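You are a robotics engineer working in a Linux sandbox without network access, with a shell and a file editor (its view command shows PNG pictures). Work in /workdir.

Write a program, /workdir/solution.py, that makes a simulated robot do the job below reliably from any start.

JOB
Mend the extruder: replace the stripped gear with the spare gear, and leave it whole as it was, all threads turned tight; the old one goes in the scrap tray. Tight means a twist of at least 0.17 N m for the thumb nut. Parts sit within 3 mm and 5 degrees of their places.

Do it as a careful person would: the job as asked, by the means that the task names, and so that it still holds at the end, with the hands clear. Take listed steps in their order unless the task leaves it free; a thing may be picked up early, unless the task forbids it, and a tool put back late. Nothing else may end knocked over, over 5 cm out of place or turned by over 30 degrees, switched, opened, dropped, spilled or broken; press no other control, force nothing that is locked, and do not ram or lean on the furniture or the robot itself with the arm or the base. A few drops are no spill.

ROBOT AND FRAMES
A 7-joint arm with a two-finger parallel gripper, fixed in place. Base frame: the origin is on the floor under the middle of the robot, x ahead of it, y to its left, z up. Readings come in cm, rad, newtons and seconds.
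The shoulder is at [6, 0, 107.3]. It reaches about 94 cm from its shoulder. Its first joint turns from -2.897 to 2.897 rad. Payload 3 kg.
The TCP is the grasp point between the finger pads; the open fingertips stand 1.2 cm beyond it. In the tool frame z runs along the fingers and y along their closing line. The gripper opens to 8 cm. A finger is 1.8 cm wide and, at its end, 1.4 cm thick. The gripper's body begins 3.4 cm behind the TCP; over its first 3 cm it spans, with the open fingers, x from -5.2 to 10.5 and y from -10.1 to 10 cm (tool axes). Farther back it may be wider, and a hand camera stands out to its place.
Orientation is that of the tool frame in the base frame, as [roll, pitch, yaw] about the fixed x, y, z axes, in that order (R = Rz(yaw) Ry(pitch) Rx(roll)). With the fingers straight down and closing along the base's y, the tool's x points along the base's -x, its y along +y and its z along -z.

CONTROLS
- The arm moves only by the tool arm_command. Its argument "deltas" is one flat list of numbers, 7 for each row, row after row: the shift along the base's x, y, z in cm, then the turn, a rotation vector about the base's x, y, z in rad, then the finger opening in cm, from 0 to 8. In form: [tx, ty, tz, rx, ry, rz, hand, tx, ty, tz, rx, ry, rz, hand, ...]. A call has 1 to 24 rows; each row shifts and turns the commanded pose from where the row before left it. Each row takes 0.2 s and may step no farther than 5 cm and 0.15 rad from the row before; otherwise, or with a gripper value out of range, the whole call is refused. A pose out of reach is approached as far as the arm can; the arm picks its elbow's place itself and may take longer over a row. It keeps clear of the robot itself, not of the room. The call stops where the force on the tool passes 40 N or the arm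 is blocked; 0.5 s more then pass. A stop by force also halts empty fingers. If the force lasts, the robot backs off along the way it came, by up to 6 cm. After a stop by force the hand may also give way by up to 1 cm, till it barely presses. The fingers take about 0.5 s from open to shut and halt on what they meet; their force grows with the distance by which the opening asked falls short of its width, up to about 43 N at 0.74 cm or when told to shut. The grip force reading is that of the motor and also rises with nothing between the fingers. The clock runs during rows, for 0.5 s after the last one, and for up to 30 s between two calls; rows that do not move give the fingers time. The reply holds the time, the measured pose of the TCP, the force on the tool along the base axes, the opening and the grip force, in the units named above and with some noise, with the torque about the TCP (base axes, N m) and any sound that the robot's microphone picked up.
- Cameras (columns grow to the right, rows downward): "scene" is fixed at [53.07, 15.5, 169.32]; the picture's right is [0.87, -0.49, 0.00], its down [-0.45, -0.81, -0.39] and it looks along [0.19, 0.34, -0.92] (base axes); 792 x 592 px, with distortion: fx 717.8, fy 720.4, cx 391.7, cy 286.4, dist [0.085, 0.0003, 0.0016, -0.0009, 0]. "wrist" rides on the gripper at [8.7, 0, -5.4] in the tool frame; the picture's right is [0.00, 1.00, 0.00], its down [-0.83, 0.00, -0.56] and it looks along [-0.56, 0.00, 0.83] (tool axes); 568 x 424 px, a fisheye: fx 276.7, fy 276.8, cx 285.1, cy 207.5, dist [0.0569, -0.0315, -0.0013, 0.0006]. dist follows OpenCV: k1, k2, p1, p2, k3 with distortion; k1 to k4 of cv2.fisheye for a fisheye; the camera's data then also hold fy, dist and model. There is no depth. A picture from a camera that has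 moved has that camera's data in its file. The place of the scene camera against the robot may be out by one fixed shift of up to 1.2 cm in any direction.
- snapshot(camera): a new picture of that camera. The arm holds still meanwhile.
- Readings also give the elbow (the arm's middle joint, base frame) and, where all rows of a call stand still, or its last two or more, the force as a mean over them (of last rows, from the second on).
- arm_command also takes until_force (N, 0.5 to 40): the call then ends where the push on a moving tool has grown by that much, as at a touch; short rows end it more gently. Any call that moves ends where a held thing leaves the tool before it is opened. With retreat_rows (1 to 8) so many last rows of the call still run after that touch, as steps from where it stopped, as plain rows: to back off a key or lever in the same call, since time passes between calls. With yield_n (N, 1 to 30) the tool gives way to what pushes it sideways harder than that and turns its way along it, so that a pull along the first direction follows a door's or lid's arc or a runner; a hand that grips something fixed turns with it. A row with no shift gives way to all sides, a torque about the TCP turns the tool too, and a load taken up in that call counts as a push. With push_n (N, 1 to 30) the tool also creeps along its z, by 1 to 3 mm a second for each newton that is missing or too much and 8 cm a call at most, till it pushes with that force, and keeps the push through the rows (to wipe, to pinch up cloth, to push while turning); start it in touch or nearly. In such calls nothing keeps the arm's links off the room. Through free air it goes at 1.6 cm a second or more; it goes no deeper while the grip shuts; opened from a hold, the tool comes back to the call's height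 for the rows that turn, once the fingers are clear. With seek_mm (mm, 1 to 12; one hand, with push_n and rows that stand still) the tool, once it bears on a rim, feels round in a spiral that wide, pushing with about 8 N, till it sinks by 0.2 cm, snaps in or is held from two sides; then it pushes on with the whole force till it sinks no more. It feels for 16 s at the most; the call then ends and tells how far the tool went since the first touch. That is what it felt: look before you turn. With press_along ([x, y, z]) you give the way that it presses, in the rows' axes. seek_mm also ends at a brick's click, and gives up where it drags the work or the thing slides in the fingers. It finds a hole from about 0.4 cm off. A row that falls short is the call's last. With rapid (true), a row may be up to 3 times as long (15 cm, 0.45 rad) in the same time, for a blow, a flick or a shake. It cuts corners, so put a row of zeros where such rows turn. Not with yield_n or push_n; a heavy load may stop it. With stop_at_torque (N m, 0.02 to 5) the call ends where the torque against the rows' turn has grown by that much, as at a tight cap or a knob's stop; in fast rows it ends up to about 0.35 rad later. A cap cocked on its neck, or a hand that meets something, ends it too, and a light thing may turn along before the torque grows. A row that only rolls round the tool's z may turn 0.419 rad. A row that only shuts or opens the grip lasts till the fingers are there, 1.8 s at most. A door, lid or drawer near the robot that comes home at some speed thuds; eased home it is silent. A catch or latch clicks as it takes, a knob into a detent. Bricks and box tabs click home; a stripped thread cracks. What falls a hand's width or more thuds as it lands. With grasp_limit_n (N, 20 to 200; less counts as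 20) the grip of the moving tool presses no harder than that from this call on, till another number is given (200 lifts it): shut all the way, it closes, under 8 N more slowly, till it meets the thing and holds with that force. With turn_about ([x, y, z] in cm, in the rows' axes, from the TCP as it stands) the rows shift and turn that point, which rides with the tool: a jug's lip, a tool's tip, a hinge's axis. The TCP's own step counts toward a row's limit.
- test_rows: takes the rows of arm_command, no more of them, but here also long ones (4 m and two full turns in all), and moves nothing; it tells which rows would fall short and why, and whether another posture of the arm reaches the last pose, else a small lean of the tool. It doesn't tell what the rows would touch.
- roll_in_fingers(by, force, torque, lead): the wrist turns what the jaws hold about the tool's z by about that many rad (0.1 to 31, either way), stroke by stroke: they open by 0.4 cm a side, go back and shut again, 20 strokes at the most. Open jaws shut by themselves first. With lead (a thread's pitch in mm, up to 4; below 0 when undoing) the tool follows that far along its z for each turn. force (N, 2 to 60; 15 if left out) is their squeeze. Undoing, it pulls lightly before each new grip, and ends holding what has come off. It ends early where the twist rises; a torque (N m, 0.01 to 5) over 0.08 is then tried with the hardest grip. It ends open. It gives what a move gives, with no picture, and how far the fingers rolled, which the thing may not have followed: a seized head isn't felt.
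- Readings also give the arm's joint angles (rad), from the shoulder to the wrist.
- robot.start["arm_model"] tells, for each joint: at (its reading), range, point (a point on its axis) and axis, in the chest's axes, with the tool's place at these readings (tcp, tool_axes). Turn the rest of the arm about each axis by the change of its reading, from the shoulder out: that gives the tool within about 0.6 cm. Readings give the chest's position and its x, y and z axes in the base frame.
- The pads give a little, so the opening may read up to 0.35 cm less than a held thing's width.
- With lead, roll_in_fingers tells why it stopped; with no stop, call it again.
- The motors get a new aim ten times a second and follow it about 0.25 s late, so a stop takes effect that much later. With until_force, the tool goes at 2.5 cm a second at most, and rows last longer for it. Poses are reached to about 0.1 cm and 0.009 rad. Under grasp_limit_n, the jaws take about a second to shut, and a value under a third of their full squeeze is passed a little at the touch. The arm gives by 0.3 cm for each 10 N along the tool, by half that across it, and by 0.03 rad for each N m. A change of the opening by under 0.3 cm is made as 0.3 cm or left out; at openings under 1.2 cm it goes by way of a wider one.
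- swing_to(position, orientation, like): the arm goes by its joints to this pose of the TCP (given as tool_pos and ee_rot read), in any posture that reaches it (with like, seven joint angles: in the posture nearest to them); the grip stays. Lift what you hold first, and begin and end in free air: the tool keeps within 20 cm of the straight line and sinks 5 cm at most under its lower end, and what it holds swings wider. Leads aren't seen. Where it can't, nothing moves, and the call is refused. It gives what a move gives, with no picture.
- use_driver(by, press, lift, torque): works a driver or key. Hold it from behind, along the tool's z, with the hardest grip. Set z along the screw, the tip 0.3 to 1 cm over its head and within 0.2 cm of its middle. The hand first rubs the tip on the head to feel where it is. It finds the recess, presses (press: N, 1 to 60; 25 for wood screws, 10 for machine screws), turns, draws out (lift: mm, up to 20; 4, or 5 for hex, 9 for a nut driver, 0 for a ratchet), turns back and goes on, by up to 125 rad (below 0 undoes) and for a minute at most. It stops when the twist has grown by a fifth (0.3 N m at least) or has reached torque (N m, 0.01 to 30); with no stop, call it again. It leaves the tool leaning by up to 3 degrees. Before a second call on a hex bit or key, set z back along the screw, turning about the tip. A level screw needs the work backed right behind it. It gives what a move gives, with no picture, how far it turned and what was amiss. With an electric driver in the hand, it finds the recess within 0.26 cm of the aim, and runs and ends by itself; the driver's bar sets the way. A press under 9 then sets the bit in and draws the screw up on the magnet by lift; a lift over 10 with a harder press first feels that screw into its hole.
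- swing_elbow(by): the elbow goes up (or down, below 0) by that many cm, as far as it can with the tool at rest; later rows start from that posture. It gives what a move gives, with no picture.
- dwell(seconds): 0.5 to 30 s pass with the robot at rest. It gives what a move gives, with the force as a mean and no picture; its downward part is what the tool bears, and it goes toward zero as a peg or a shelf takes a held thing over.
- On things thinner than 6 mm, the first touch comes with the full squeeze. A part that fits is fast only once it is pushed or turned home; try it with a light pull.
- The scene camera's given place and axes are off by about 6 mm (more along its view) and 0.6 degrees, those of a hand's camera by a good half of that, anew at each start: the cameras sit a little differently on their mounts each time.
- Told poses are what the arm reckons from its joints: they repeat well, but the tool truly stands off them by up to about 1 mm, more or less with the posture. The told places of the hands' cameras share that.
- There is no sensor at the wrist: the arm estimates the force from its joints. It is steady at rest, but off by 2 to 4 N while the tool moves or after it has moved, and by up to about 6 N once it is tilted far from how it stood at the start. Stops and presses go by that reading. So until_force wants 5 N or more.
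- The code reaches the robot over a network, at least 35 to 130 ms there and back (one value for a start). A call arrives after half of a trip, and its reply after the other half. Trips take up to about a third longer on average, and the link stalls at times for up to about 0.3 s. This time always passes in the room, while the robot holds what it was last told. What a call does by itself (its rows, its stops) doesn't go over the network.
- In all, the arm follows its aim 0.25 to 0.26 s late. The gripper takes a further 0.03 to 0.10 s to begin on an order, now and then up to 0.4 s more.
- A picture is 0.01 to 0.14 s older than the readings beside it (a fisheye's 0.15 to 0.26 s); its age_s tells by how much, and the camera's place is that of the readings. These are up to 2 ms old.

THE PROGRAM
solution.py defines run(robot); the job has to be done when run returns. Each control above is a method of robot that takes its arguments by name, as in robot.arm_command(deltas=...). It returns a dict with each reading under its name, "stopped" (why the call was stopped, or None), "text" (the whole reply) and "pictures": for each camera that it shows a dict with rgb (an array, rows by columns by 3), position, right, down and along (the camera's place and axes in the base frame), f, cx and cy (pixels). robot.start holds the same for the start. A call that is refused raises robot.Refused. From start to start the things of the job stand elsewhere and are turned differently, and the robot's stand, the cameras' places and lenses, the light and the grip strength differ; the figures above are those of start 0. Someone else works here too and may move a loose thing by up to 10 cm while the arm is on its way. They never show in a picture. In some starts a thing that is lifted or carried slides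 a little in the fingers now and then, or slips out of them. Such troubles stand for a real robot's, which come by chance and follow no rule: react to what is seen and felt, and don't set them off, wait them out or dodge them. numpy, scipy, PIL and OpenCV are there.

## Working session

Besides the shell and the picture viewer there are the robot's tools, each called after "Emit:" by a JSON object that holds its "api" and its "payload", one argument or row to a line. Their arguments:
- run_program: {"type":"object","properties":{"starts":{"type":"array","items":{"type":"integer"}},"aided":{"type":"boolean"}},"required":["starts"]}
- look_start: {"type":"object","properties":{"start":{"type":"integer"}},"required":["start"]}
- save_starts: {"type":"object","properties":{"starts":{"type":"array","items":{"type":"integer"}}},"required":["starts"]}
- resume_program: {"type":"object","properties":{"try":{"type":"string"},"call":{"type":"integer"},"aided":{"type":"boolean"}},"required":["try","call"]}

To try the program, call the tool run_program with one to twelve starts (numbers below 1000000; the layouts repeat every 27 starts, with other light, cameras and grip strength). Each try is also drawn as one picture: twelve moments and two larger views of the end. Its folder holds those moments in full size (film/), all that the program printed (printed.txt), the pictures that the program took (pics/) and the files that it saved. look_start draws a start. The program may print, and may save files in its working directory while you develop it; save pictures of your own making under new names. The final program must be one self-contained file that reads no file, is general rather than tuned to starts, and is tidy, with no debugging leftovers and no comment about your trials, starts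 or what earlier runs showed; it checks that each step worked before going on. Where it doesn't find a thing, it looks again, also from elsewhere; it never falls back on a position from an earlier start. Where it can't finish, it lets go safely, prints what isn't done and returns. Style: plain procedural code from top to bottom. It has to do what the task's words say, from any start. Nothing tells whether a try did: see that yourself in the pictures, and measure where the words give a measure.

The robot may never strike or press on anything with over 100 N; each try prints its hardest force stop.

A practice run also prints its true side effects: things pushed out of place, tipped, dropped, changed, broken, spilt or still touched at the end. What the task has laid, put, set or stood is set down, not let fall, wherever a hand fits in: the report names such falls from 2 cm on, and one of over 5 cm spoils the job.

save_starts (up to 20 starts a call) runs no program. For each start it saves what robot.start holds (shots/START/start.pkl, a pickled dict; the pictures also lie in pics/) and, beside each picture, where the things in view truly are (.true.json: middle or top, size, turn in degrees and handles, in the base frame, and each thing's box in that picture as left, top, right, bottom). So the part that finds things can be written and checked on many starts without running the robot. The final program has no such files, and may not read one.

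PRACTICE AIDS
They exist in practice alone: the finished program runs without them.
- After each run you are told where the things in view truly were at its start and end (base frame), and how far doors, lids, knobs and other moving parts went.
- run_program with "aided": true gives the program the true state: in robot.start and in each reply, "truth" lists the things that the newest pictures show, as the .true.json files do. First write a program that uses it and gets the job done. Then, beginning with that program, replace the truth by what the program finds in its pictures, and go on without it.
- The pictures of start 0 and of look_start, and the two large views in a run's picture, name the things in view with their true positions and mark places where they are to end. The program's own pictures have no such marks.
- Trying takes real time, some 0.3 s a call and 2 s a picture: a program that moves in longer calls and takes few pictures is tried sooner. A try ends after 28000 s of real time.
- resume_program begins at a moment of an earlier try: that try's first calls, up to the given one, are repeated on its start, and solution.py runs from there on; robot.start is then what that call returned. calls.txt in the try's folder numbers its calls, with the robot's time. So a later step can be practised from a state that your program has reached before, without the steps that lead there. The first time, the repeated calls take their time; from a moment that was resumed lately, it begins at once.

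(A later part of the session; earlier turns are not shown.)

```bash
cd /workdir && ls && ls src dev && wc -l src/*.py && cat build.sh && cat src/a_head.py src/b_pictures.py
```

```text
__pycache__
build.sh
dev
pics
runs
shots
solution.py
src
src_v0
src_v1
src_v2
src_v3
src_v4
src_v5
src_v6
start0
summ.py
dev:
bench.py
calls.py
cam.py
data.py
e1.py
e10.py
e11.py
e12.py
e2.py
e3.py
e4.py
e5.py
e6.py
e7.py
e8.py
e9.py
env.py
h.py
l.py
lib0.py
lib1.py
mkb.py
mkl.py
mont.py
r12.sh
s1.py
t10.py
t11.py
t12.py
t13.py
t14.py
t15.py
t16.py
t17.py
t18.py
t19.py
t2.py
t3.py
t4.py
t5.py
t6.py
t7.py
t8.py
t9.py
t_edge.py
wrap.py

src:
a_head.py
b_pictures.py
c_models.py
d_motion.py
e_bench.py
f_finding.py
g_handling.py
h_fallen.py
z_run.py
   53 src/a_head.py
  132 src/b_pictures.py
  267 src/c_models.py
  145 src/d_motion.py
  241 src/e_bench.py
  135 src/f_finding.py
  248 src/g_handling.py
  234 src/h_fallen.py
  114 src/z_run.py
 1569 total
#!/bin/bash
# build.sh [experiment file]  -> solution.py with dev wrapper;  build.sh final -> clean
cd /workdir
if [ "$1" = final ]; then cat src/*.py > solution.py
elif [ -n "$1" ]; then cat src/[a-y]_*.py "$@" dev/wrap.py > solution.py
else cat src/*.py dev/wrap.py > solution.py; fi
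python3 -m py_compile solution.py && wc -l solution.py
"""Mend the extruder: take it apart, scrap the stripped gear, build it up again with the spare.

Lengths are in cm, angles in rad, places in the robot's base frame. A pose is (x, y, z, yaw).
A heading is the direction in which the hand camera faces while the fingers point down.
"""
import cv2
import numpy as np
from scipy import ndimage
from scipy.spatial.transform import Rotation

TABLE = 76.0
SHOULDER = np.array([6.0, 0.0])
PLATE = 5.6                    # top of the stand's yellow plate over the table
TRAY_FLOOR = 0.4
CARRY = 91.0                   # at this height of the TCP a held part clears the extruder
UP = np.array([0.0, 0.0, 1.0])

state = {}


class Trouble(Exception):
    """The job cannot go on."""


class Mishap(Exception):
    """A step went wrong and has to be done again."""


def unit(angle):
    return np.array([np.cos(angle), np.sin(angle)])


def wrap(angle, period=2 * np.pi):
    return (angle + period / 2) % period - period / 2


def turned(points, angle):
    c, s = np.cos(angle), np.sin(angle)
    return np.asarray(points, float) @ np.array([[c, s], [-s, c]])


def bearing_of(xy):
    xy = np.asarray(xy)
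    return np.arctan2(xy[..., 1] - SHOULDER[1], xy[..., 0] - SHOULDER[0])


def radius_of(xy):
    return np.linalg.norm(np.asarray(xy)[..., :2] - SHOULDER, axis=-1)


def polar(radius, bearing, z):
    return np.array([*(SHOULDER + radius * unit(bearing)), z])


# ---------------------------------------------------------------- pictures

def make_view(picture, opening=None):
    """A picture with its colours taken relative to the wood, and a mask of its usable pixels."""
    view = dict(picture)
    view["axes"] = np.array([picture["right"], picture["down"], picture["along"]], float)
    view["position"] = np.array(picture["position"], float)
    logs = np.log(cv2.GaussianBlur(picture["rgb"].astype(np.float32), (0, 0), 0.7) + 8)
    tint = np.dstack([logs[..., 0] - logs[..., 1], logs[..., 1] - logs[..., 2], logs.mean(-1)])
    woody = (abs(tint[..., 0] - 0.22) < 0.2) & (abs(tint[..., 1] - 0.3) < 0.22) & (tint[..., 2] > 3.6)
    view["tint"] = tint - np.median(tint[woody] if woody.any() else tint.reshape(-1, 3), axis=0)
    red, green, blue = np.moveaxis(picture["rgb"].astype(np.float32), -1, 0)
    view["channels"] = np.dstack([(red + green + blue) / 3, 1.5 * (red - green), 1.5 * (green - blue)])
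    view["usable"] = np.ones(tint.shape[:2], np.uint8)
    view["backdrop"] = np.zeros(3 * np.array(tint.shape[:2]), np.uint8)
    if picture["model"] == "fisheye":
        mask_hand(view, opening)
    return view


def lens(view, q):
    """Pixels of points that are given in the camera's own frame."""
    k = view["dist"]
    if view["model"] == "fisheye":
        r = np.hypot(q[..., 0], q[..., 1]) + 1e-9
        angle = np.minimum(np.arctan2(r, q[..., 2]), 1.5)
        a2 = angle * angle
        scale = angle * (1 + a2 * (k[0] + a2 * (k[1] + a2 * (k[2] + a2 * k[3])))) / r
        x, y = q[..., 0] * scale, q[..., 1] * scale
    else:
        depth = np.maximum(q[..., 2], 1.0)
        x, y = np.clip(q[..., 0] / depth, -1.2, 1.2), np.clip(q[..., 1] / depth, -1.2, 1.2)
        r2 = x * x + y * y
        scale = 1 + r2 * (k[0] + r2 * (k[1] + r2 * k[4]))
        x, y = (x * scale + 2 * k[2] * x * y + k[3] * (r2 + 2 * x * x),
                y * scale + k[2] * (r2 + 2 * y * y) + 2 * k[3] * x * y)
    return np.stack([view["f"] * x + view["cx"], view["fy"] * y + view["cy"]], -1)


def camera_pose(view, mount=None):
    """The camera's place and axes; the hand camera's are corrected by the error of its mount."""
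    if view["model"] != "fisheye":
        return view["position"], view["axes"]
    mount = state["mount"] if mount is None else mount
    return (view["position"] + mount[:3] @ view["axes"],
            Rotation.from_rotvec(mount[3:]).as_matrix() @ view["axes"])


def project(view, points, mount=None):
    position, axes = camera_pose(view, mount)
    return lens(view, (np.asarray(points, float) - position) @ axes.T)


def mask_hand(view, opening):
    """Take the fingers, the gripper's body and the dark corners out of the usable pixels."""
    rows, columns = np.indices(view["usable"].shape)
    off_axis = np.hypot(columns - view["cx"], rows - view["cy"]) / view["f"]
    view["usable"][off_axis > 1.04] = 0
    hand = [[(x, y, -3.7) for x in (-9, 4.1) for y in (side, side + 1)] for side in range(-14, 14)]
    for side in (-1, 1):
        pad = [(x, side * (opening / 2 + y), z) for x in (-1.1, 1.1) for y in (-0.1, 1.7) for z in (-1.3, 1.4)]
        link = [(x, side * (opening / 2 + y), z) for x in (-1.4, 1.4)
                for y, z in ((0.9, -0.6), (1.8, 0.4), (4.9, -2.0), (5.2, -4.0), (1.2, -4.0))]
        hand += [pad, link]
    for corners in hand:
        q = (np.array(corners) - state["camera place"]) @ state["camera axes"].T - state["mount"][:3]
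        cv2.fillConvexPoly(view["usable"], cv2.convexHull(lens(view, q).astype(np.int32)), 0)


def likeness(view, colour):
    """How much each pixel looks like a colour, from 0 to 1."""
    if colour not in view:
        warm, yellow, light = np.moveaxis(view["tint"], -1, 0)
        limits = {
            "wood": [(0.1 - abs(warm - 0.02)) / 0.03, (0.17 - abs(yellow - 0.04)) / 0.05, (light + 0.95) / 0.2],
            "yellow": [(yellow - 0.3) / 0.2, (0.08 - warm) / 0.08],
            "red": [(warm - 0.45) / 0.3, (0.15 - yellow) / 0.2],
            "black": [(-0.7 - light) / 0.3, (0.1 - yellow) / 0.15, (0.15 - warm) / 0.15],
            "white": [(-0.2 - warm - yellow) / 0.1, (warm + 0.32) / 0.08, (light + 0.25) / 0.3],
            "blue": [(-0.6 - warm - yellow) / 0.3],
            "brass": [(yellow - 0.12) / 0.12, (0.35 - warm) / 0.1],
            "steel": [(-0.1 - warm - yellow) / 0.15, (0.9 + warm + yellow) / 0.2],
            "brown": [(warm - 0.05) / 0.06, (0.55 - warm) / 0.1, (0.25 - yellow) / 0.1, (-0.3 - light) / 0.25],
        }[colour]
        view[colour] = np.clip(np.min(limits, axis=0), 0, 1).astype(np.float32)
    return view[colour]


def plan_view(view, image, grid, z):
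    """An image laid out on a level grid of places at height z, and where it could be seen."""
    pixels = project(view, np.dstack([grid, np.full(grid.shape[:2], z)])).astype(np.float32)
    seen = cv2.remap(view["usable"], pixels[..., 0], pixels[..., 1], cv2.INTER_NEAREST)
    return cv2.remap(image, pixels[..., 0], pixels[..., 1], cv2.INTER_LINEAR), seen.astype(np.float32)


def colour_map(views, colour, grid, z):
    """The mean likeness to a colour, over the views that show each place."""
    maps = [plan_view(view, likeness(view, colour), grid, z) for view in views]
    return sum(value * seen for value, seen in maps) / np.maximum(sum(seen for _, seen in maps), 1)


def make_grid(centre, half, cell):
    steps = np.arange(-round(half / cell), round(half / cell) + 1) * cell
    return np.dstack(np.meshgrid(centre[0] + steps, centre[1] + steps))


def mean_within(values, stencil):
    return cv2.filter2D(values, -1, (stencil / stencil.sum()).astype(np.float32), borderType=cv2.BORDER_CONSTANT)


def smoothed(image, weight, sigma):
    """An image blurred over its weighted pixels alone."""
    blurred = cv2.GaussianBlur(image * weight, (0, 0), sigma).reshape(image.shape)
    return blurred / (cv2.GaussianBlur(weight, (0, 0), sigma).reshape(weight.shape) + 1e-6)


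def spot(views, colour, z, half_size, rounding, centre, reach):
    """Rough poses of patches of a colour with that outline at that height, each with a score, the best first."""
    cell = 0.4
    grid = make_grid(centre, reach, cell)
    found = colour_map(views, colour, grid, TABLE + z)
    yaws = np.radians(np.arange(0, 180, 5)) if max(half_size) > rounding else [0.0]
    scores = []
    for yaw in yaws:
        local = abs(turned(make_grid((0, 0), np.hypot(*half_size) + 2.5, cell), -yaw))
        outside = np.linalg.norm(np.maximum(local - half_size + rounding, 0), axis=-1) - rounding
        scores.append(mean_within(found, outside < 0) - 1.5 * mean_within(found, abs(outside - 1.4) < 0.8))
    best, turn = np.max(scores, 0), np.argmax(scores, 0)
    peaks = np.argwhere((best == ndimage.maximum_filter(best, 11)) & (best > 0.15))
    spots = [(np.array([*grid[row, column], TABLE, yaws[turn[row, column]]]), best[row, column]) for row, column in peaks]
    return sorted(spots, key=lambda found: -found[1])[:4]
```

```bash
cd /workdir && cat src/c_models.py src/d_motion.py src/e_bench.py
```

```text
# ---------------------------------------------------------------- the shapes of the things
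# A shape is a list of upright prisms: (outline, low, high, name of the top, name of the side).

def disc(radius, at=(0, 0), corners=24):
    return at + radius * unit(np.arange(corners) * 2 * np.pi / corners).T


def slab(half_x, half_y, rounding, at=(0, 0)):
    """A rectangle with round corners; its sides have many points, as the fisheye bends them."""
    points = []
    for quarter, (a, b) in enumerate([(half_x, half_y), (half_y, half_x)] * 2):
        side = np.c_[np.full(9, a), np.linspace(rounding - b, b - rounding, 9)]
        corner = (a - rounding, b - rounding) + rounding * unit(np.linspace(0, np.pi / 2, 6)[1:-1]).T
        points.append(turned(np.vstack([side, corner]), quarter * np.pi / 2))
    return np.vstack(points) + at


def wheel(teeth, first=0.0):
    """A gear's outline; its first tooth lies so many pitches from the x axis."""
    pitch_radius = 0.075 * teeth
    flank = [(-0.18, -0.14), (0.0, -0.11), (0.15, -0.04), (0.15, 0.04), (0.0, 0.11), (-0.18, 0.14)]
    return np.array([(pitch_radius + out) * unit((k + first) * 2 * np.pi / teeth + across / pitch_radius)
                     for k in range(teeth) for out, across in flank])


def mark(outline, z, name):
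    return outline, z, z, name, name


def placed(shape, pose):
    return [(turned(outline, pose[3]) + pose[:2], low + pose[2], high + pose[2], top, side)
            for outline, low, high, top, side in shape]


def gear_shape(colour):
    return [(wheel(28, 0.5), 0, 1.0, colour, colour + " side"), (wheel(12), 1.0, 2.0, colour + " top", colour + " flank"),
            mark(disc(0.24), 0, "bore"), mark(disc(0.24), 2.0, "bore")]


def stand_shape():
    shape = [(slab(8.5, 5.0, 0.8), 0, 0.8, "base", "base side"),
             (slab(7.8, 3.6, 0.62), 5.15, PLATE, "plate", "plate side"),
             (disc(0.2, (-0.79, 0), 12), PLATE, 9.8, "post", "axle"),
             (disc(0.3, (2.53, 0), 12), PLATE, 9.8, "post", "axle")]
    for x in (-1, 1):
        shape += [(disc(0.58, (6.4 * x, 0), 6), PLATE, 9.1, "post", "post side"),
                  (disc(0.3, (6.4 * x, 0), 12), 9.1, 11.0, "post", "stud"),
                  (slab(0.57, 1.1, 0.05, (3.38, 2.4 * x)), PLATE, 6.47, "plate", "guide"),
                  (slab(0.35, 0.5, 0.05, (3.38, 4.0 * x)), 5.75, 6.35, "fitting", "fitting")]
        for y in (-1, 1):
            screw, ring = (7.0 * x, 2.8 * y), (-3.81 + 1.55 * x, 1.55 * y)
            shape += [(disc(0.5, screw, 8), 0.8, 5.1, "leg", "leg"),
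                      (disc(0.29, screw, 12), PLATE, 5.74, "screw", "screw side"),
                      mark(disc(0.13, screw, 12), 5.74, "socket"),
                      mark(disc(0.23, ring, 12), PLATE, "ring"), mark(disc(0.14, ring, 12), PLATE, "plate")]
    return shape


NUT = [(disc(0.85), 0, 0.4, "collar", "collar side"), (disc(1.18), 0.4, 1.4, "nut", "nut side"),
       mark(disc(0.37), 0, "bore"), mark(disc(0.37), 1.4, "bore")]
SHAPES = {
    "stand": stand_shape(),
    "tray": [(slab(4.5, 5.0, 0.7), 0, 2.5, "rim", "tray side"), mark(slab(4.15, 4.65, 0.4), 2.5, "inside")],
    "pinion": [(wheel(12), 0, 1.0, "pinion", "pinion side"), (disc(0.65), 1.0, 1.9, "pinion", "pinion side")],
    "first nut": NUT,
    "second nut": NUT,
    "cover": [(slab(7.6, 1.5, 1.0), 0, 0.8, "cover", "cover side"), mark(disc(0.78, (-3.81, 0)), 0.8, "window")],
    "spacer": [(disc(0.7), 0, 1.4, "spacer", "spacer side"), mark(disc(0.26), 1.4, "bore")],
    "bearing": [(disc(1.1), 0, 0.9, "steel", "steel side"), mark(disc(0.88), 0.9, "seal"),
                mark(disc(0.58), 0.9, "steel"), mark(disc(0.38), 0.9, "bore")],
    "drive gear": [(disc(0.72), 0, 1.0, "hob", "hob side"), (wheel(32, 0.5), 1.0, 2.0, "drive", "drive side"),
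                   (disc(0.8), 2.0, 2.5, "drive", "drive side"), mark(disc(0.36), 0, "bore"), mark(disc(0.36), 2.5, "bore")],
    "stripped gear": gear_shape("brown"),
    "spare gear": gear_shape("white"),
}

FACES = {face: number + 1 for number, face in enumerate(
    sorted({face for shape in SHAPES.values() for prism in shape for face in prism[3:]}))}

# Where each part sits: along the stand, and its foot over the table.
SEATS = {"pinion": (-3.81, PLATE), "stripped gear": (-0.79, PLATE), "spare gear": (-0.79, PLATE),
         "drive gear": (2.53, PLATE), "spacer": (-0.79, 7.6), "bearing": (2.53, 8.1), "cover": (0.0, 9.1),
         "first nut": (-6.4, 9.9), "second nut": (6.4, 9.9)}

# How each thing shows from afar: a colour, the height of that, and its outline's half size and rounding.
PATCHES = {"stand": ("yellow", PLATE, (7.8, 3.6), 0.6), "tray": ("red", 1.5, (4.5, 5.0), 0.7),
           "first nut": ("brass", 0.9, (1.2, 1.2), 1.2), "second nut": ("brass", 0.9, (1.2, 1.2), 1.2),
           "cover": ("black", 0.6, (7.6, 1.5), 1.0), "spacer": ("blue", 0.8, (0.8, 0.8), 0.8),
           "bearing": ("steel", 0.8, (1.1, 1.1), 1.1), "drive gear": ("red", 1.6, (2.4, 2.4), 2.4),
           "stripped gear": ("brown", 1.0, (2.1, 2.1), 2.1), "spare gear": ("white", 1.0, (2.1, 2.1), 2.1)}

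# The turn after which a thing is the same again, and the steps in which its turn is sought. Round things have none.
TURNS = {"stand": (2 * np.pi, np.pi), "tray": (np.pi, np.pi / 2), "cover": (2 * np.pi, np.pi),
         "drive gear": (np.pi / 16, np.pi / 64), "stripped gear": (np.pi / 2, np.pi / 60),
         "spare gear": (np.pi / 2, np.pi / 60)}

# How each part is held: the TCP over its foot, its width between the pads, and the opening to clear it.
GRIPS = {"first nut": (1.55, 2.3, 3.6), "second nut": (1.55, 2.3, 3.6), "cover": (1.35, 2.95, 4.4),
         "spacer": (1.4, 1.35, 3.0), "bearing": (1.35, 2.13, 3.6), "drive gear": (2.5, 5.03, 6.4),
         "stripped gear": (2.4, 2.0, 3.2), "spare gear": (2.4, 2.0, 3.4)}


def shape_of(name, without=None):
    """A thing's shape as it is now: the stand comes with the parts that sit on it."""
    shape = SHAPES[name]
    if name == "stand":
        for part, turn in state["fitted"].items():
            if part != without:
                shape = shape + placed(SHAPES[part], (SEATS[part][0], 0, SEATS[part][1], turn))
    return shape


def seat_of(name):
    x, y, _, yaw = state["at"]["stand"]
    return np.array([*((x, y) + SEATS[name][0] * unit(yaw)), TABLE + SEATS[name][1]])


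# ---------------------------------------------------------------- fitting shapes to pictures

def frame(pose):
    matrix = np.eye(4)
    matrix[:3, :3], matrix[:3, 3] = Rotation.from_euler("z", pose[3]).as_matrix(), pose[:3]
    return matrix


def nudge(twist, pivot):
    """The matrix of a shift and a turn about a pivot."""
    matrix = np.eye(4)
    matrix[:3, :3] = Rotation.from_rotvec(twist[3:]).as_matrix()
    matrix[:3, 3] = twist[:3] + pivot - matrix[:3, :3] @ pivot
    return matrix


def seen_from(view, matrix, mount=None):
    """From a thing's own frame to that of a view's camera."""
    position, axes = camera_pose(view, mount)
    return np.vstack([np.c_[axes, -axes @ position], (0, 0, 0, 1)]) @ matrix


def corners_of(shape, matrix):
    corners = np.vstack([np.c_[prism[0], np.full(len(prism[0]), z)] for prism in shape for z in prism[1:3]])
    return corners @ matrix[:3, :3].T + matrix[:3, 3]


def paint(view, shape, relative, window=None, scale=1):
    """Which of the FACES each point of a window shows (0 for none), at so many points a pixel."""
    left, top, right, bottom = window or (0, 0, *view["usable"].shape[::-1])
    canvas = np.zeros(((bottom - top) * scale, (right - left) * scale), np.uint8)
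    if not shape:
        return canvas
    eye = np.linalg.inv(relative)[2, 3]
    shape = sorted(shape, key=lambda prism: -max(eye - prism[2], prism[1] - eye))
    pixels = (lens(view, corners_of(shape, relative)) - (left, top) + 0.5) * scale - 0.5
    rims = np.split(np.round(pixels * 16).astype(np.int32), np.cumsum([len(prism[0]) for prism in shape for _ in "lh"]))
    for (_, low, high, face, side), lower, upper in zip(shape, rims[::2], rims[1::2]):
        if high > low:
            for quad in np.stack([upper, np.roll(upper, 1, 0), np.roll(lower, 1, 0), lower], 1):
                cv2.fillConvexPoly(canvas, quad, FACES[side], cv2.LINE_8, 4)
        if not low < eye < high:
            cv2.fillPoly(canvas, [upper if eye > low else lower], FACES[face], cv2.LINE_8, 4)
    return canvas


def among_others(view, name, z):
    """A view made ready for a thing at a height: the other things are its backdrop, or hide it if they are higher."""
    others = {other: pose for other, pose in state["at"].items() if other != name}
    if state["held"] not in (None, name):
        others[state["held"]] = held_pose(view)
    prisms = [prism for other, pose in others.items() for prism in placed(shape_of(other, name), pose)]
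    relative = seen_from(view, np.eye(4))
    hidden = cv2.dilate(paint(view, [prism for prism in prisms if prism[1] > z], relative), np.ones((9, 9)))
    backdrop = paint(view, [prism for prism in prisms if prism[1] <= z], relative, None, 3)
    channels = np.dstack([view["channels"], 100 * likeness(view, PATCHES[name][0])]) if name in SEATS else view["channels"]
    return dict(view, usable=view["usable"] * (hidden == 0), backdrop=backdrop, channels=channels)


def compare(view, shape, relative, blur, pivot=None, ways=()):
    """Paint a shape over the view's backdrop, colour the faces to suit the picture, and compare the edges of both.

    Returns the share of the edges left over by the backdrop that the shape explains, and the normal equations
    for the given ones of the six ways in which it can be nudged.
    """
    corners, limit = corners_of(shape, relative), np.array(view["usable"].shape[::-1])
    pixels = lens(view, corners)
    low = np.clip(pixels.min(0) - 4 * blur - 4, 0, limit - 8).astype(int)
    window = left, top, right, bottom = *low, *np.clip(pixels.max(0) + 4 * blur + 4, low + 8, limit).astype(int)
    size, scale = (right - left, bottom - top), 1 if blur > 3 else 3
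    usable = view["usable"][top:bottom, left:right, None].astype(np.float32)
    backdrop = view["backdrop"][3 * top:3 * bottom, 3 * left:3 * right]
    backdrop = backdrop if scale == 3 else backdrop[1::3, 1::3]

    def shrunk(image):
        return cv2.resize(image.astype(np.float32), size, interpolation=cv2.INTER_AREA)

    def edges(image, softness):
        return (smoothed(image, usable, np.hypot(blur, softness)) - smoothed(image, usable, 3 * blur))[near]

    def painted(twist):
        canvas = paint(view, shape, relative @ nudge(twist, pivot), window, scale)
        return np.where(canvas, canvas, backdrop)

    def coloured(canvas):
        shown = np.nonzero(np.bincount(canvas[::2, ::2].ravel()))[0]
        faces = edges(np.dstack([shrunk(canvas == face) for face in shown]), 0.8)
        palette, weight = np.zeros((len(FACES) + 1, seen.shape[1]), np.float32), 1
        for _ in range(3):
            palette[shown] = np.linalg.solve(faces.T @ (weight * faces) + 0.05 * np.eye(len(shown)), faces.T @ (weight * seen))
            error = seen - faces @ palette[shown]
            spread = (error ** 2).sum(-1, keepdims=True)
            weight = 1 / (1 + spread / (4 * spread.mean()))
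        return palette, error, weight

    canvas = paint(view, shape, relative, window, scale)
    near = (cv2.GaussianBlur(shrunk(canvas > 0), (0, 0), 1.5 * blur) > 0.03) & (usable[..., 0] > 0)
    if near.sum() < 30:
        return 0.0, np.zeros((6, 6)), np.zeros(6)
    seen = edges(view["channels"][top:bottom, left:right], 0)
    palette, error, weight = coloured(np.where(canvas, canvas, backdrop))
    slopes = np.zeros((6, *error.shape))
    for k in ways:
        step = 0.6 * blur * np.linalg.norm(corners.mean(0)) / view["f"]
        step /= 1 if k < 3 else np.linalg.norm(corners.std(0))
        ahead, behind = (shrunk(palette[painted(np.eye(6)[k] * way)]) for way in (step, -step))
        slopes[k] = edges(ahead - behind, 0.8) / (2 * step)
    weighted = (slopes * weight).reshape(6, -1) / ((error ** 2).sum(-1).mean() * 20 * blur ** 2)
    share = 1 - (error ** 2).sum() / (coloured(backdrop)[1] ** 2).sum()
    return share, weighted @ slopes.reshape(6, -1).T, weighted @ error.ravel()


def fit(views, shape, relative_of, guess, doubt, blurs):
    """The values for which the shape, at relative_of(view, values), suits the views best; and how well it suits each.

    Doubt is how far off each value's guess may be; a value without doubt stays.
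    """
    guess, doubt = np.array(guess, float), np.array(doubt, float)
    values, pivot = guess.copy(), corners_of(shape, np.eye(4)).mean(0)
    for blur in blurs:
        normal, pull, shares = np.eye(len(values)), (guess - values) / np.maximum(doubt, 1e-9), []
        for view in views:
            relative = relative_of(view, values)
            moves = [np.linalg.solve(relative, relative_of(view, values + 0.001 * way)) for way in np.diag(doubt)]
            twists = 1000 * np.array([[*(move[:3] @ (*pivot, 1) - pivot), *Rotation.from_matrix(move[:3, :3]).as_rotvec()]
                                      for move in moves])
            share, firmness, push = compare(view, shape, relative, blur, pivot, np.nonzero(abs(twists).max(0) > 1e-4)[0])
            normal, pull, shares = normal + twists @ firmness @ twists.T, pull + twists @ push, shares + [share]
        values += 1.3 * doubt * np.linalg.solve(normal, pull)
    return values, np.array(shares)


def fit_pose(views, name, guess, blurs):
    """The pose of a thing that rests at a known height, and the share of its edges that this explains."""
    pose, shares = fit(views, shape_of(name), lambda view, pose: seen_from(view, frame(pose)),
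                       guess, [1, 1, 0, 0.2 * (name in TURNS)], blurs)
    return pose, shares.max()


def poses_round(pose, half, step):
    return [np.array([*place, *pose[2:]]) for place in make_grid(pose, half, step).reshape(-1, 2)]


def best_pose(views, name, poses, blur):
    """Of several poses for a thing, the one that suits the views best."""
    shape = shape_of(name)
    shares = [sum(compare(view, shape, seen_from(view, frame(pose)), blur)[0] for view in views) for pose in poses]
    return np.array(poses[np.argmax(shares)])


# ---------------------------------------------------------------- moving the arm

def tool_axes(heading, lean=0.0):
    """Fingers down and the camera facing along the heading; a lean tips the fingers forward."""
    return Rotation.from_euler("yz", [-lean, heading]).as_matrix() @ np.diag([-1.0, 1.0, -1.0])


def wrist_turn(heading, places):
    """How far a heading turns the wrist's last joint from the middle of its range."""
    return wrap(heading - bearing_of(places) - np.pi / 4)


def within_reach(places, heading, lean):
    along = tool_axes(heading, lean)[:, 2]
    outward = (places - (*SHOULDER, 0)) * (1, 1, 0)
    outward = outward - (outward @ along)[..., None] * along
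    wrist = places - 21.4 * along - 8.8 * outward / np.linalg.norm(outward, axis=-1, keepdims=True)
< truncated lines 286-344 >
... if state["held"] and reply["grip_width"] < GRIPS[state["held"]][1] - 0.6:
            raise Mishap(f"the {state['held']} slipped from the fingers")
        if stopped:
            return stopped
    return None


def move(place=None, heading=None, lean=None, opening=None, **pace):
    """A move through free air."""
    stopped = follow(line(place, heading, lean, opening, **pace))
    if stopped:
        raise Mishap("the arm was stopped: " + stopped)


def settle(place, heading, lean):
    """Go to a pose nearby, and make up for what the arm falls short of it."""
    move(place, heading, lean, step=1.0, rest=2)
    aim_from_reading()
    move(place, heading, lean, rest=2)


def feel_to(z, force=8.0, step=0.5):
    """Go straight up or down to a height. Returns whether something was in the way."""
    return bool(follow(line(np.array([*state["aim"][:2], z]), step=step), until_force=force))


def set_grip(opening, force=25):
    follow(line(opening=opening), grasp_limit_n=force)


def rise():
    if state["aim"][2] < CARRY - 0.3:
        move(np.array([*state["aim"][:2], CARRY]), step=2.5)


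def travel(place, heading, lean, opening):
    """Up, across, and with care down to a pose."""
    far = np.linalg.norm(place[:2] - state["aim"][:2]) > 1.5 or abs(wrap(heading - state["heading"])) > 0.3
    step = 1.6 if state["held"] else 4.0
    if far:
        rise()
    level = max(place[2], min(state["aim"][2], CARRY))
    if far and (state["held"] or max(abs(lean), abs(state["lean"])) > 0.1):
        move(np.array([*turning_place(state["aim"][:2], place[:2], lean), level]), step=step)
        move(None, heading, lean)
    move(np.array([*place[:2], level]), heading, lean, opening, step=step, rest=2)
    if state["aim"][2] > place[2] + 0.3 and feel_to(place[2]):
        raise Mishap("something is in the hand's way")
    settle(place, heading, lean)


def look():
    view = make_view(state["robot"].snapshot(camera="wrist")["pictures"]["wrist"], state["reading"]["grip_width"])
    view["hand"] = np.array([*state["tcp"], heading_of(state["tcp axes"])])
    return view


def unfold(bearing):
    """Face along a bearing, high over the bench and with the elbow up."""
    place = polar(50, bearing, 106)
    follow(line(place, state["heading"] + bearing - bearing_of(state["aim"])))
    try:
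        take_reading(state["robot"].swing_to(
            position=place.tolist(), orientation=Rotation.from_matrix(tool_axes(bearing)).as_euler("xyz").tolist(),
            like=[float(bearing), 0, 0, 2.1, 0, 1.0, 0]))
        aim_from_reading()
    except state["robot"].Refused:
        move(place, bearing)


# ---------------------------------------------------------------- the bench

CELL = 0.5                     # of the bench's maps


def find_table_edge(views, centre):
    """The table's front edge as (normal, distance), or None.

    The floor is wooden as well, but only on the table do the views agree about the grain.
    """
    grid = make_grid(centre, 45, 0.25)
    grains, weights = [], []
    for view in views:
        tint, seen = plan_view(view, view["tint"] * np.float32([4, 4, 1]), grid, TABLE)
        wood = plan_view(view, likeness(view, "wood"), grid, TABLE)[0] > 0.1
        weights.append(cv2.erode(seen * wood, np.ones((5, 5)))[..., None])
        grains.append(smoothed(tint, weights[-1], 1.5) - smoothed(tint, weights[-1], 8))
    grains, weights = np.array(grains), np.array(weights)
    count = weights.sum(0)
    squares = ((grains - (grains * weights).sum(0) / np.maximum(count, 1)) ** 2 * weights).sum(0)
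    known = count[..., 0] >= 2
    discord = np.log(np.clip((squares / np.maximum(count - 1, 1)).sum(-1)[known], 1e-4, 5e-3))
    best = (0.0, None)
    for angle in bearing_of(centre) + np.radians(np.arange(-85, 85, 0.5)):
        depth = grid[known] @ unit(angle)
        slot = ((depth - depth.min()) / 0.25).astype(int)
        before = np.cumsum(np.bincount(slot))
        excess = np.cumsum(np.bincount(slot, discord - discord.mean()))
        split = excess / np.sqrt(before * (len(slot) - before) + 1) / discord.std()
        if split.max() > best[0]:
            best = (split.max(), (unit(angle), depth.min() + 0.25 * split.argmax()))
    return best[1] if best[0] > 0.4 else None


def carve_heights(views, grid):
    """How high things may stand at each place: all is empty through which some view sees wood."""
    woods = [cv2.morphologyEx((likeness(view, "wood") > 0.4) * view["usable"], cv2.MORPH_OPEN, np.ones((6, 6)))
             for view in views]
    standing = np.ones(grid.shape[:2], bool)
    heights = np.zeros(grid.shape[:2])
    for z in np.arange(0.0, 18.0, 1.0):
        standing &= sum(plan_view(view, wood, grid, TABLE + z)[0] for view, wood in zip(views, woods)) == 0
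        heights[standing] = z + 1
    return heights


def map_bench(views, centre):
    """Note how high things stand round a place, and how far each place lies from the table's edge."""
    grid = make_grid(centre, 50, CELL)
    heights = carve_heights(views, grid)
    leaning_back = 7 + 2 * CELL * ndimage.distance_transform_edt(heights > 0)
    state.update(grid=grid, heights=np.minimum(heights, leaning_back))
    state["edge"] = find_table_edge(views, centre) or state["edge"]
    for name, pose in state["at"].items():
        clear_map(name, pose)


def cells(points):
    """The column and the row of the bench's maps for each point."""
    steps = np.round((points[..., :2] - state["grid"][0, 0]) / CELL).astype(np.int32)
    return np.clip(steps, 0, len(state["grid"]) - 1)


def heights_of(shape):
    heights = np.zeros_like(state["heights"])
    for outline, _, high, top, _ in sorted(shape, key=lambda prism: prism[2]):
        cv2.fillPoly(heights, [cells(outline)], TRAY_FLOOR if top == "inside" else high - TABLE)
        cv2.polylines(heights, [cells(outline)], True, high - TABLE)
    return heights


def clear_map(name, pose):
    """Take what the survey made of a thing off the map, as its own shape stands in for that."""
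    distance = CELL * ndimage.distance_transform_edt(heights_of(placed(shape_of(name), pose)) == 0)
    state["heights"][distance <= (3.0 if name == "stand" else 1.5)] = 0


def note(name, pose):
    state["at"][name] = np.array(pose)
    clear_map(name, pose)


def free_room(without=None, booked=(), headroom=0.7, tallest=np.inf):
    """For each level over the table and each place, the distance sideways to whatever comes near that level."""
    shapes = [placed(shape_of(name), pose) for name, pose in state["at"].items() if name != without]
    heights = np.max([np.minimum(state["heights"], tallest), *map(heights_of, [*shapes, *booked])], axis=0)
    taken = [heights > max(level - headroom, 0) for level in np.arange(0, 16, CELL)]
    distance = ndimage.distance_transform_edt
    return CELL * np.array([distance(~mask) - distance(mask) for mask in taken])


def hand_points(heading, lean, opening):
    """The corners of the hand, from the TCP."""
    fingers = [(x, side * (opening / 2 + y), z) for side in (-1, 1) for x in (-0.9, 0.9)
               for y, z in ((0, 1.2), (1.4, 1.2), (2.6, -0.5), (4.0, -1.8))]
    body = [(x, y, -3.4) for x in (-4.1, -2, 0, 2, 4.1) for y in np.linspace(-10.1, 10.1, 11)]
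    stalk = [(x, y, -3.4) for x in (-5.2, 6.3, 8.4, 10.5) for y in (-2.5, 0, 2.5)]
    wrist = [(5 * x, 5 * y, z) for x, y in ((-1, 0), (1, 0), (0, -1), (0, 1)) for z in (-8, -13, -18, -23)]
    return np.array(fingers + body + stalk + wrist) @ tool_axes(heading, lean).T


def lowest_height(lean):
    """How low the TCP can go before some part of the hand meets the table."""
    points = hand_points(0, lean, 0)
    return TABLE + np.max(0.1 + 0.04 * np.hypot(points[:, 0], points[:, 2]) - points[:, 2])


def clearance(room, places, heading, lean, opening):
    """How far the hand stays from everything, with the TCP at each of these places."""
    points = places[..., None, :] + hand_points(heading, lean, opening)
    columns, rows = np.moveaxis(cells(points), -1, 0)
    levels = np.floor((points[..., 2] - TABLE) / CELL).astype(int)
    return np.where(levels < 0, -5, room[np.clip(levels, 0, len(room) - 1), rows, columns]).min(-1)


def grip_offset(name, heading, lean):
    """From a part's foot to the TCP that holds it."""
    fingertips = GRIPS[name][0] - 1.2 + 0.9 * abs(np.sin(lean))
    return fingertips * UP - 1.2 * tool_axes(heading, lean)[:, 2]


def holds_of(name):
    """The turns of the hand against a part in which it can be held; on a gear, each pad meets two teeth."""
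    if name in ("stripped gear", "spare gear"):
        return np.radians([quarter + side for quarter in range(0, 360, 90) for side in (-15, 15)])
    return np.arange(0, 2 * np.pi - 0.01, {"cover": np.pi}.get(name, np.pi / 16))


def seat_heading(name, hold):
    """The heading, along the stand, in which a part so held is turned as it belongs."""
    stand = state["at"]["stand"]
    half_turn = np.pi * (abs(wrist_turn(stand[3], stand)) > np.pi / 2)
    return stand[3] + half_turn + (wrap(hold - half_turn, TURNS[name][0]) if name in TURNS else 0)


def plan_grip(name):
    """The place, heading and lean for taking a part from the table; upright, unless it lies too far for that."""
    pose, room, best = state["at"][name], free_room(name), (0.4, None)
    for lean in (0.0, -0.3, 0.25, -0.45, -0.6):
        for hold in holds_of(name):
            heading = pose[3] + hold
            place = pose[:3] + grip_offset(name, heading, lean)
            seatable = lean or abs(wrist_turn(seat_heading(name, hold), seat_of(name))) < 2.7
            if within_reach(place, heading, lean) and seatable:
                free = min(clearance(room, place, heading, lean, GRIPS[name][2]), 2.5)
                score = free + 1 - 0.1 * abs(wrap(heading - state["heading"]))
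                if free > 0.4 and score > best[0]:
                    best = (score, (place, heading, lean))
        if best[1]:
            return best[1]
    return None


def risk_at(room, points):
    """How much each place lies over other things or near the table's edge."""
    columns, rows = np.moveaxis(cells(points), -1, 0)
    inland = points @ state["edge"][0] - state["edge"][1]
    return np.clip(1 - room[0, rows, columns] / 2.5, 0, 1) + np.clip(1 - inland / 5, 0, 2)


def risk_of_ways(room, begin, ends):
    points = begin + np.linspace(0, 1, 16)[:, None, None] * (ends - begin)
    return risk_at(room, points).mean(0) * np.linalg.norm(ends - begin, axis=1)


def turning_place(begin, end, lean):
    """A place over bare table by way of which the hand goes from one place to another, and where it turns."""
    room, spots = free_room(), make_grid((begin + end) / 2, 15, 1.0).reshape(-1, 2)
    limit = 79 if max(abs(lean), abs(state["lean"])) < 0.1 else 70
    spots = spots[(radius_of(spots) < limit) & (radius_of(spots) > 42)]
    costs = sum(risk_of_ways(room, place, spots) + 0.25 * np.linalg.norm(spots - place, axis=1) for place in (begin, end))
    return spots[np.argmin(costs + 6 * risk_at(room, spots))]


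def best_parking(name, shift, lean, booked, thrifty):
    """The place and heading for setting a part down on bare table, or None.

    It is near the stand and far from the edge and from other things; to be thrifty, it is at the end of the reach.
    """
    room, seat, best = free_room(booked=booked), seat_of(name), (-np.inf, None)
    spots = make_grid(seat, 40, 1.0).reshape(-1, 2)
    costs = 0.5 * np.linalg.norm(spots - seat[:2], axis=1) + 1.2 * risk_of_ways(room, seat[:2], spots)
    outline = np.vstack([prism[0] for prism in SHAPES[name]])
    outline = outline[::1 + len(outline) // 80] + (shift, 0)
    for heading in np.arange(0, 2 * np.pi, np.pi / 12):
        places = np.c_[spots, np.full(len(spots), TABLE)] + grip_offset(name, heading, lean)
        places[:, 2] = np.maximum(places[:, 2], lowest_height(lean))
        near = within_reach(places, heading, lean) & (radius_of(places) < 78.5 + 1.2 * np.sin(lean))
        places = places[near]
        rim = places[:, None, :2] + turned(outline, heading)
        columns, rows = np.moveaxis(cells(rim), -1, 0)
        free = np.min([room[0, rows, columns].min(-1),
                       *(clearance(room, places, heading, way, GRIPS[name][2]) for way in {lean, 0.0})], axis=0)
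        inland = ((rim + places[:, None, :2]) / 2 @ state["edge"][0]).min(-1) - state["edge"][1]
        score = (6 * np.minimum(free, 2.5) + 1.5 * np.minimum(inland, 9) - 1.5 * abs(wrist_turn(heading, places))
                 - costs[near] - 2 * np.maximum(radius_of(places) - 75, 0))
        if thrifty:
            score = 0.1 * score + radius_of(rim).mean(-1) - 2 * free
        score[(free < 1.0) | (inland < 0)] = -np.inf
        if len(score) and score.max() > best[0]:
            best = (score.max(), (places[score.argmax()], heading))
    return best[1]


def plan_parking(name, lean, shift=0.0):
    """Where to set the held part down, so that there is room for the spare's grip and for the parts yet to come off.

    The shift is how far the part's middle is ahead of the fingers.
    """
    fingers = [mark(slab(0.9, 4.6, 0.1), 0.1, "fingers")]
    spare = "spare gear" in state["at"] and plan_grip("spare gear")
    by_size = ("cover", "drive gear", "spare gear", "stripped gear", "first nut", "second nut", "bearing", "spacer")
    to_come = state["fitted"].keys() - {"stripped gear"} if "stripped gear" in state["fitted"] else ()
    for thrifty, others in ((False, to_come), (True, to_come), (True, ())):
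        booked, plans = [placed(fingers, (*spare[0][:2], TABLE, spare[1]))] if spare and others else [], {}
        for part in by_size:
            if part == name or part in others:
                plans[part] = best_parking(part, *((shift, lean) if part == name else (0.0, 0.0)), booked, thrifty)
                if plans[part] is None:
                    break
                booked.append(placed(SHAPES[part] + fingers, (*plans[part][0][:2], TABLE, plans[part][1])))
        else:
            return plans[name]
    return None


def plan_scrapping():
    """The place and heading for letting the stripped gear go in the tray, as low as the hand fits in."""
    tray, room, best = state["at"]["tray"], free_room("tray"), (-np.inf, None)
    spots = tray[:2] + turned(make_grid((0, 0), 0.8, 0.8).reshape(-1, 2), tray[3])
    for gap in (0.0, 0.5, 1.0):
        places = np.c_[spots, np.full(len(spots), TABLE + TRAY_FLOOR + GRIPS["stripped gear"][0] + gap)]
        for heading in tray[3] + np.arange(0, 2 * np.pi, np.pi / 12):
            score = (np.minimum(clearance(room, places, heading, 0.0, 3.0), 2.5) - 1.2 * gap
                     - 0.4 * np.linalg.norm(spots - tray[:2], axis=1) - 0.1 * abs(wrap(heading - state["heading"])))
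            score[~within_reach(places, heading, 0.0)] = -np.inf
            if score.max() > best[0]:
                best = (score.max(), (places[score.argmax()], heading))
    return best[1]
```

```bash
cd /workdir && sed -n 1,85p src/d_motion.py; cat src/f_finding.py
```

```text
# ---------------------------------------------------------------- moving the arm

def tool_axes(heading, lean=0.0):
    """Fingers down and the camera facing along the heading; a lean tips the fingers forward."""
    return Rotation.from_euler("yz", [-lean, heading]).as_matrix() @ np.diag([-1.0, 1.0, -1.0])


def wrist_turn(heading, places):
    """How far a heading turns the wrist's last joint from the middle of its range."""
    return wrap(heading - bearing_of(places) - np.pi / 4)


def within_reach(places, heading, lean):
    along = tool_axes(heading, lean)[:, 2]
    outward = (places - (*SHOULDER, 0)) * (1, 1, 0)
    outward = outward - (outward @ along)[..., None] * along
    wrist = places - 21.4 * along - 8.8 * outward / np.linalg.norm(outward, axis=-1, keepdims=True)
    return ((np.linalg.norm(wrist - (*SHOULDER, 107.3), axis=-1) < 70.8) & (radius_of(places) > 38)
            & (abs(wrist_turn(heading, places)) < 2.6))


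def take_reading(reply):
    state["reading"] = reply
    state["tcp"] = np.array(reply["tool_pos"], float)
    state["tcp axes"] = Rotation.from_euler("xyz", reply["ee_rot"]).as_matrix()
    return reply


def heading_of(axes):
    return np.arctan2(-axes[0, 1], axes[1, 1])


def aim_from_reading():
    """Take the measured pose for the commanded one, as the robot does after a stop."""
    axes = state["tcp axes"]
    state["aim"], state["aim axes"], state["heading"] = state["tcp"].copy(), axes, heading_of(axes)
    state["lean"] = np.arctan2(axes[:2, 2] @ unit(state["heading"]), -axes[2, 2])


def line(place=None, heading=None, lean=None, opening=None, step=4.0, turn=0.135, rest=0):
    """Waypoints from the commanded pose straight to another, and so many more that rest there."""
    place = state["aim"] if place is None else place
    heading = state["heading"] if heading is None else heading
    swing = (wrist_turn(heading, place) - wrist_turn(state["heading"], state["aim"])
             + wrap(bearing_of(place) - bearing_of(state["aim"])))
    begin = np.array([*state["aim"], state["heading"], state["lean"]])
    way = np.array([*(place - state["aim"]), swing, 0 if lean is None else lean - state["lean"]])
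    count = int(np.ceil(max(np.linalg.norm(way[:3]) / step, np.linalg.norm(way[3:]) / turn, 1)))
    poses = [begin + way * min(k / count, 1) for k in range(1, count + rest + 1)]
    return [(pose[:3], pose[3], pose[4], state["opening"] if opening is None else opening) for pose in poses]


def follow(waypoints, **options):
    """Run one row for each (place, heading, lean, opening). Returns why it was stopped, if it was."""
    for first in range(0, len(waypoints), 24):
        begin, rows = state["aim"], []
        for place, heading, lean, opening in waypoints[first:first + 24]:
            shift = np.round(place - state["aim"], 2)
            turn = np.round(Rotation.from_matrix(tool_axes(heading, lean) @ state["aim axes"].T).as_rotvec(), 3)
            rows += [*shift, *turn, opening]
            state["aim"] = state["aim"] + shift
            state["aim axes"] = Rotation.from_rotvec(turn).as_matrix() @ state["aim axes"]
            state.update(heading=heading, lean=lean, opening=opening)
        try:
            reply = take_reading(state["robot"].arm_command(deltas=[float(value) for value in rows], **options))
        except state["robot"].Refused as refusal:
            aim_from_reading()
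            raise Mishap(f"a move was refused: {refusal}")
        stopped = reply["stopped"] or next((key for key in reply if key.startswith("out of reach")), None)
        if stopped:
            way = state["aim"] - begin
            if "row's line" in stopped and way @ way > 1e-4:
                state["aim"] = begin + way * ((state["tcp"] - begin) @ way) / (way @ way)
            else:
                aim_from_reading()
        if state["held"] and reply["grip_width"] < GRIPS[state["held"]][1] - 0.6:
            raise Mishap(f"the {state['held']} slipped from the fingers")
        if stopped:
            return stopped
    return None


def move(place=None, heading=None, lean=None, opening=None, **pace):
    """A move through free air."""

# ---------------------------------------------------------------- finding things

def survey(bearing):
    """Five pictures of the bench round a bearing."""
    rise()
    views = []
    for side, radius, lean in ((0.36, 62, -0.35), (0, 48, -0.2), (-0.36, 62, -0.35), (-0.13, 68, -0.4), (0.13, 68, -0.4)):
        move(polar(radius, bearing + side, 106), bearing + side, lean, rest=3)
        views.append(look())
    return views


def look_round(centre):
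    """Four pictures of a place, from all sides."""
    rise()
    views = []
    for turn in (-1.5, -0.1, 1.4, 2.9):
        place = centre[:2] - 2 * unit(bearing_of(centre) + turn)
        radius = np.clip(radius_of(place), 42, 77.5 - 4.5 * np.cos(turn))
        move(polar(radius, bearing_of(place), 92), bearing_of(centre) + turn, -0.2, 8.0, rest=3)
        views.append(look())
    move(polar(min(radius, 72), bearing_of(place), 92), None, 0.0)
    return views


def calibrate(stand):
    """Look at the stand from five sides, and find its pose together with the error of the camera's mount."""
    bearing, shape, views = bearing_of(stand), shape_of("stand"), []
    for turn, lean, z, back in ((0, -0.2, 96, 1), (-1.25, 0, 92, 1), (0, 0, 92, 0), (1.25, 0, 92, 1), (1.25, -0.2, 96, 2)):
        move(polar(min(radius_of(stand) - back, 77 + 15 * lean), bearing, z), bearing + turn, lean, rest=3)
        views.append(look())
    stand = best_pose(views[::4], "stand", poses_round(stand, 1.8, 0.6), 5)
    both_ways = [fit_pose(views[1:4], "stand", stand + (0, 0, 0, turn), (8, 5))[0] for turn in (0, np.pi)]
    values = [*best_pose(views, "stand", both_ways, 3.5), 0, 0, 0, 0, 0, 0]
    for blurs in ((5, 5, 3.5, 3.5, 2, 2), (3.5, 2, 2, 1.2, 1.2)):
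        values, shares = fit(views, shape, lambda view, values: seen_from(view, frame(values[:4]), values[4:]),
                             values, [1, 1, 0, 0.1, 0.3, 0.3, 0.6, 0.006, 0.006, 0.006], blurs)
    if shares.min() < 0.4:
        return []
    state["at"]["stand"], state["mount"] = values[:4], values[4:]
    return views


def get_to_know_bench():
    """Find the stand, calibrate the hand camera on it, and map what is round it."""
    scene = make_view(state["robot"].start["pictures"]["scene"])
    bearings = [bearing_of(pose) for pose, _ in spot([scene], *PATCHES["stand"], SHOULDER, 100)[:1]]
    bearings += [0.8, 0.1, 1.5, -0.6, -1.3]
    for _ in range(8):
        bearing = bearings.pop(0) if bearings else 0.4
        unfold(bearing)
        views = survey(bearing)
        for stand, score in spot(views, *PATCHES["stand"], polar(68, bearing, TABLE), 35)[:1]:
            if score > 0.25 and abs(wrap(bearing_of(stand) - bearing)) > 0.2:
                bearings.insert(0, bearing_of(stand))
            elif score > 0.25:
                close_views = calibrate(stand)
                if close_views:
                    map_bench(views + close_views, stand)
                if state["edge"]:
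                    for name in ("spare gear", "tray"):
                        pick_out(views, name)
                    return
                bearings.insert(0, bearing_of(stand) + 0.05)
    raise Trouble("the extruder was not found")


def is_another(name, pose):
    """Whether a place is that of some other thing."""
    return any(other != name and np.linalg.norm(pose[:2] - place[:2]) < (4.0 if other == "stand" else 1.2)
               for other, place in state["at"].items())


def pick_out(views, name, tried=()):
    """Take the likeliest place of a thing in a survey for its place, until a close look tells."""
    best = 0.2
    for pose, score in spot(views, *PATCHES[name], state["grid"].mean((0, 1)), 45):
        score -= 0.3 * sum(np.linalg.norm(pose[:2] - place[:2]) < 2 for place in tried)
        on_table = pose[:2] @ state["edge"][0] > state["edge"][1] - 2.5
        if score > best and on_table and radius_of(pose) < 92 and not is_another(name, pose):
            best, state["at"][name] = score, pose


def held_pose(view):
    """Where the held part ought to be when a view is taken."""
    heading = view["hand"][3]
    return np.array([*(view["hand"][:3] - grip_offset(state["held"], heading, state["lean"])), heading - state["hold"]])


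def colour_shown(view, name, matrix):
    """How much of a thing's colour a view shows where that is supposed to be."""
    covered = (paint(view, shape_of(name), seen_from(view, matrix)) > 0) & (view["usable"] > 0)
    return likeness(view, PATCHES[name][0])[covered].sum() / max(covered.sum(), 100)


def sight(view, name):
    """Note where a close view shows a thing, at or near its last place. Returns whether it does."""
    last = state["at"][name]
    view = among_others(view, name, max(prism[2] for prism in placed(shape_of(name), last)))
    period, step = TURNS.get(name, (1, 1))
    for rough in [last] + [pose for pose, _ in spot([view], *PATCHES[name], last, 12)]:
        pose = fit_pose([view], name, rough, (6, 4, 3.5))[0]
        if rough is not last or step < 0.1:
            pose = best_pose([view], name, [pose + (0, 0, 0, turn) for turn in np.arange(0, period, step)], 1.5)
        pose, share = fit_pose([view], name, pose, (2, 2, 1.2, 1.2))
        if share > 0.33 and colour_shown(view, name, frame(pose)) > 0.15 and not is_another(name, pose):
            note(name, pose)
            return True
    return False


def find(name):
    """See a thing from straight above; where it is not at its last place, survey the bench. Returns whether it is seen."""
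    tried = []
    for aside in (0.0, 0.15, -0.3, 0.3, None):
        if name in state["at"]:
            last = state["at"][name]
            travel(polar(np.clip(radius_of(last) - 3, 40, 76), bearing_of(last), CARRY), bearing_of(last), 0.0, None)
            if sight(look(), name):
                return True
            tried.append(last)
        if aside is not None:
            centre = state["grid"].mean((0, 1))
            views = survey(bearing_of(centre) + aside)
            map_bench(views, centre)
            pick_out(views, name, tried)
    if tried:
        state["at"][name] = tried[0]
    return False


def need(name):
    if not find(name):
        raise Trouble(f"the {name} was not found")
```

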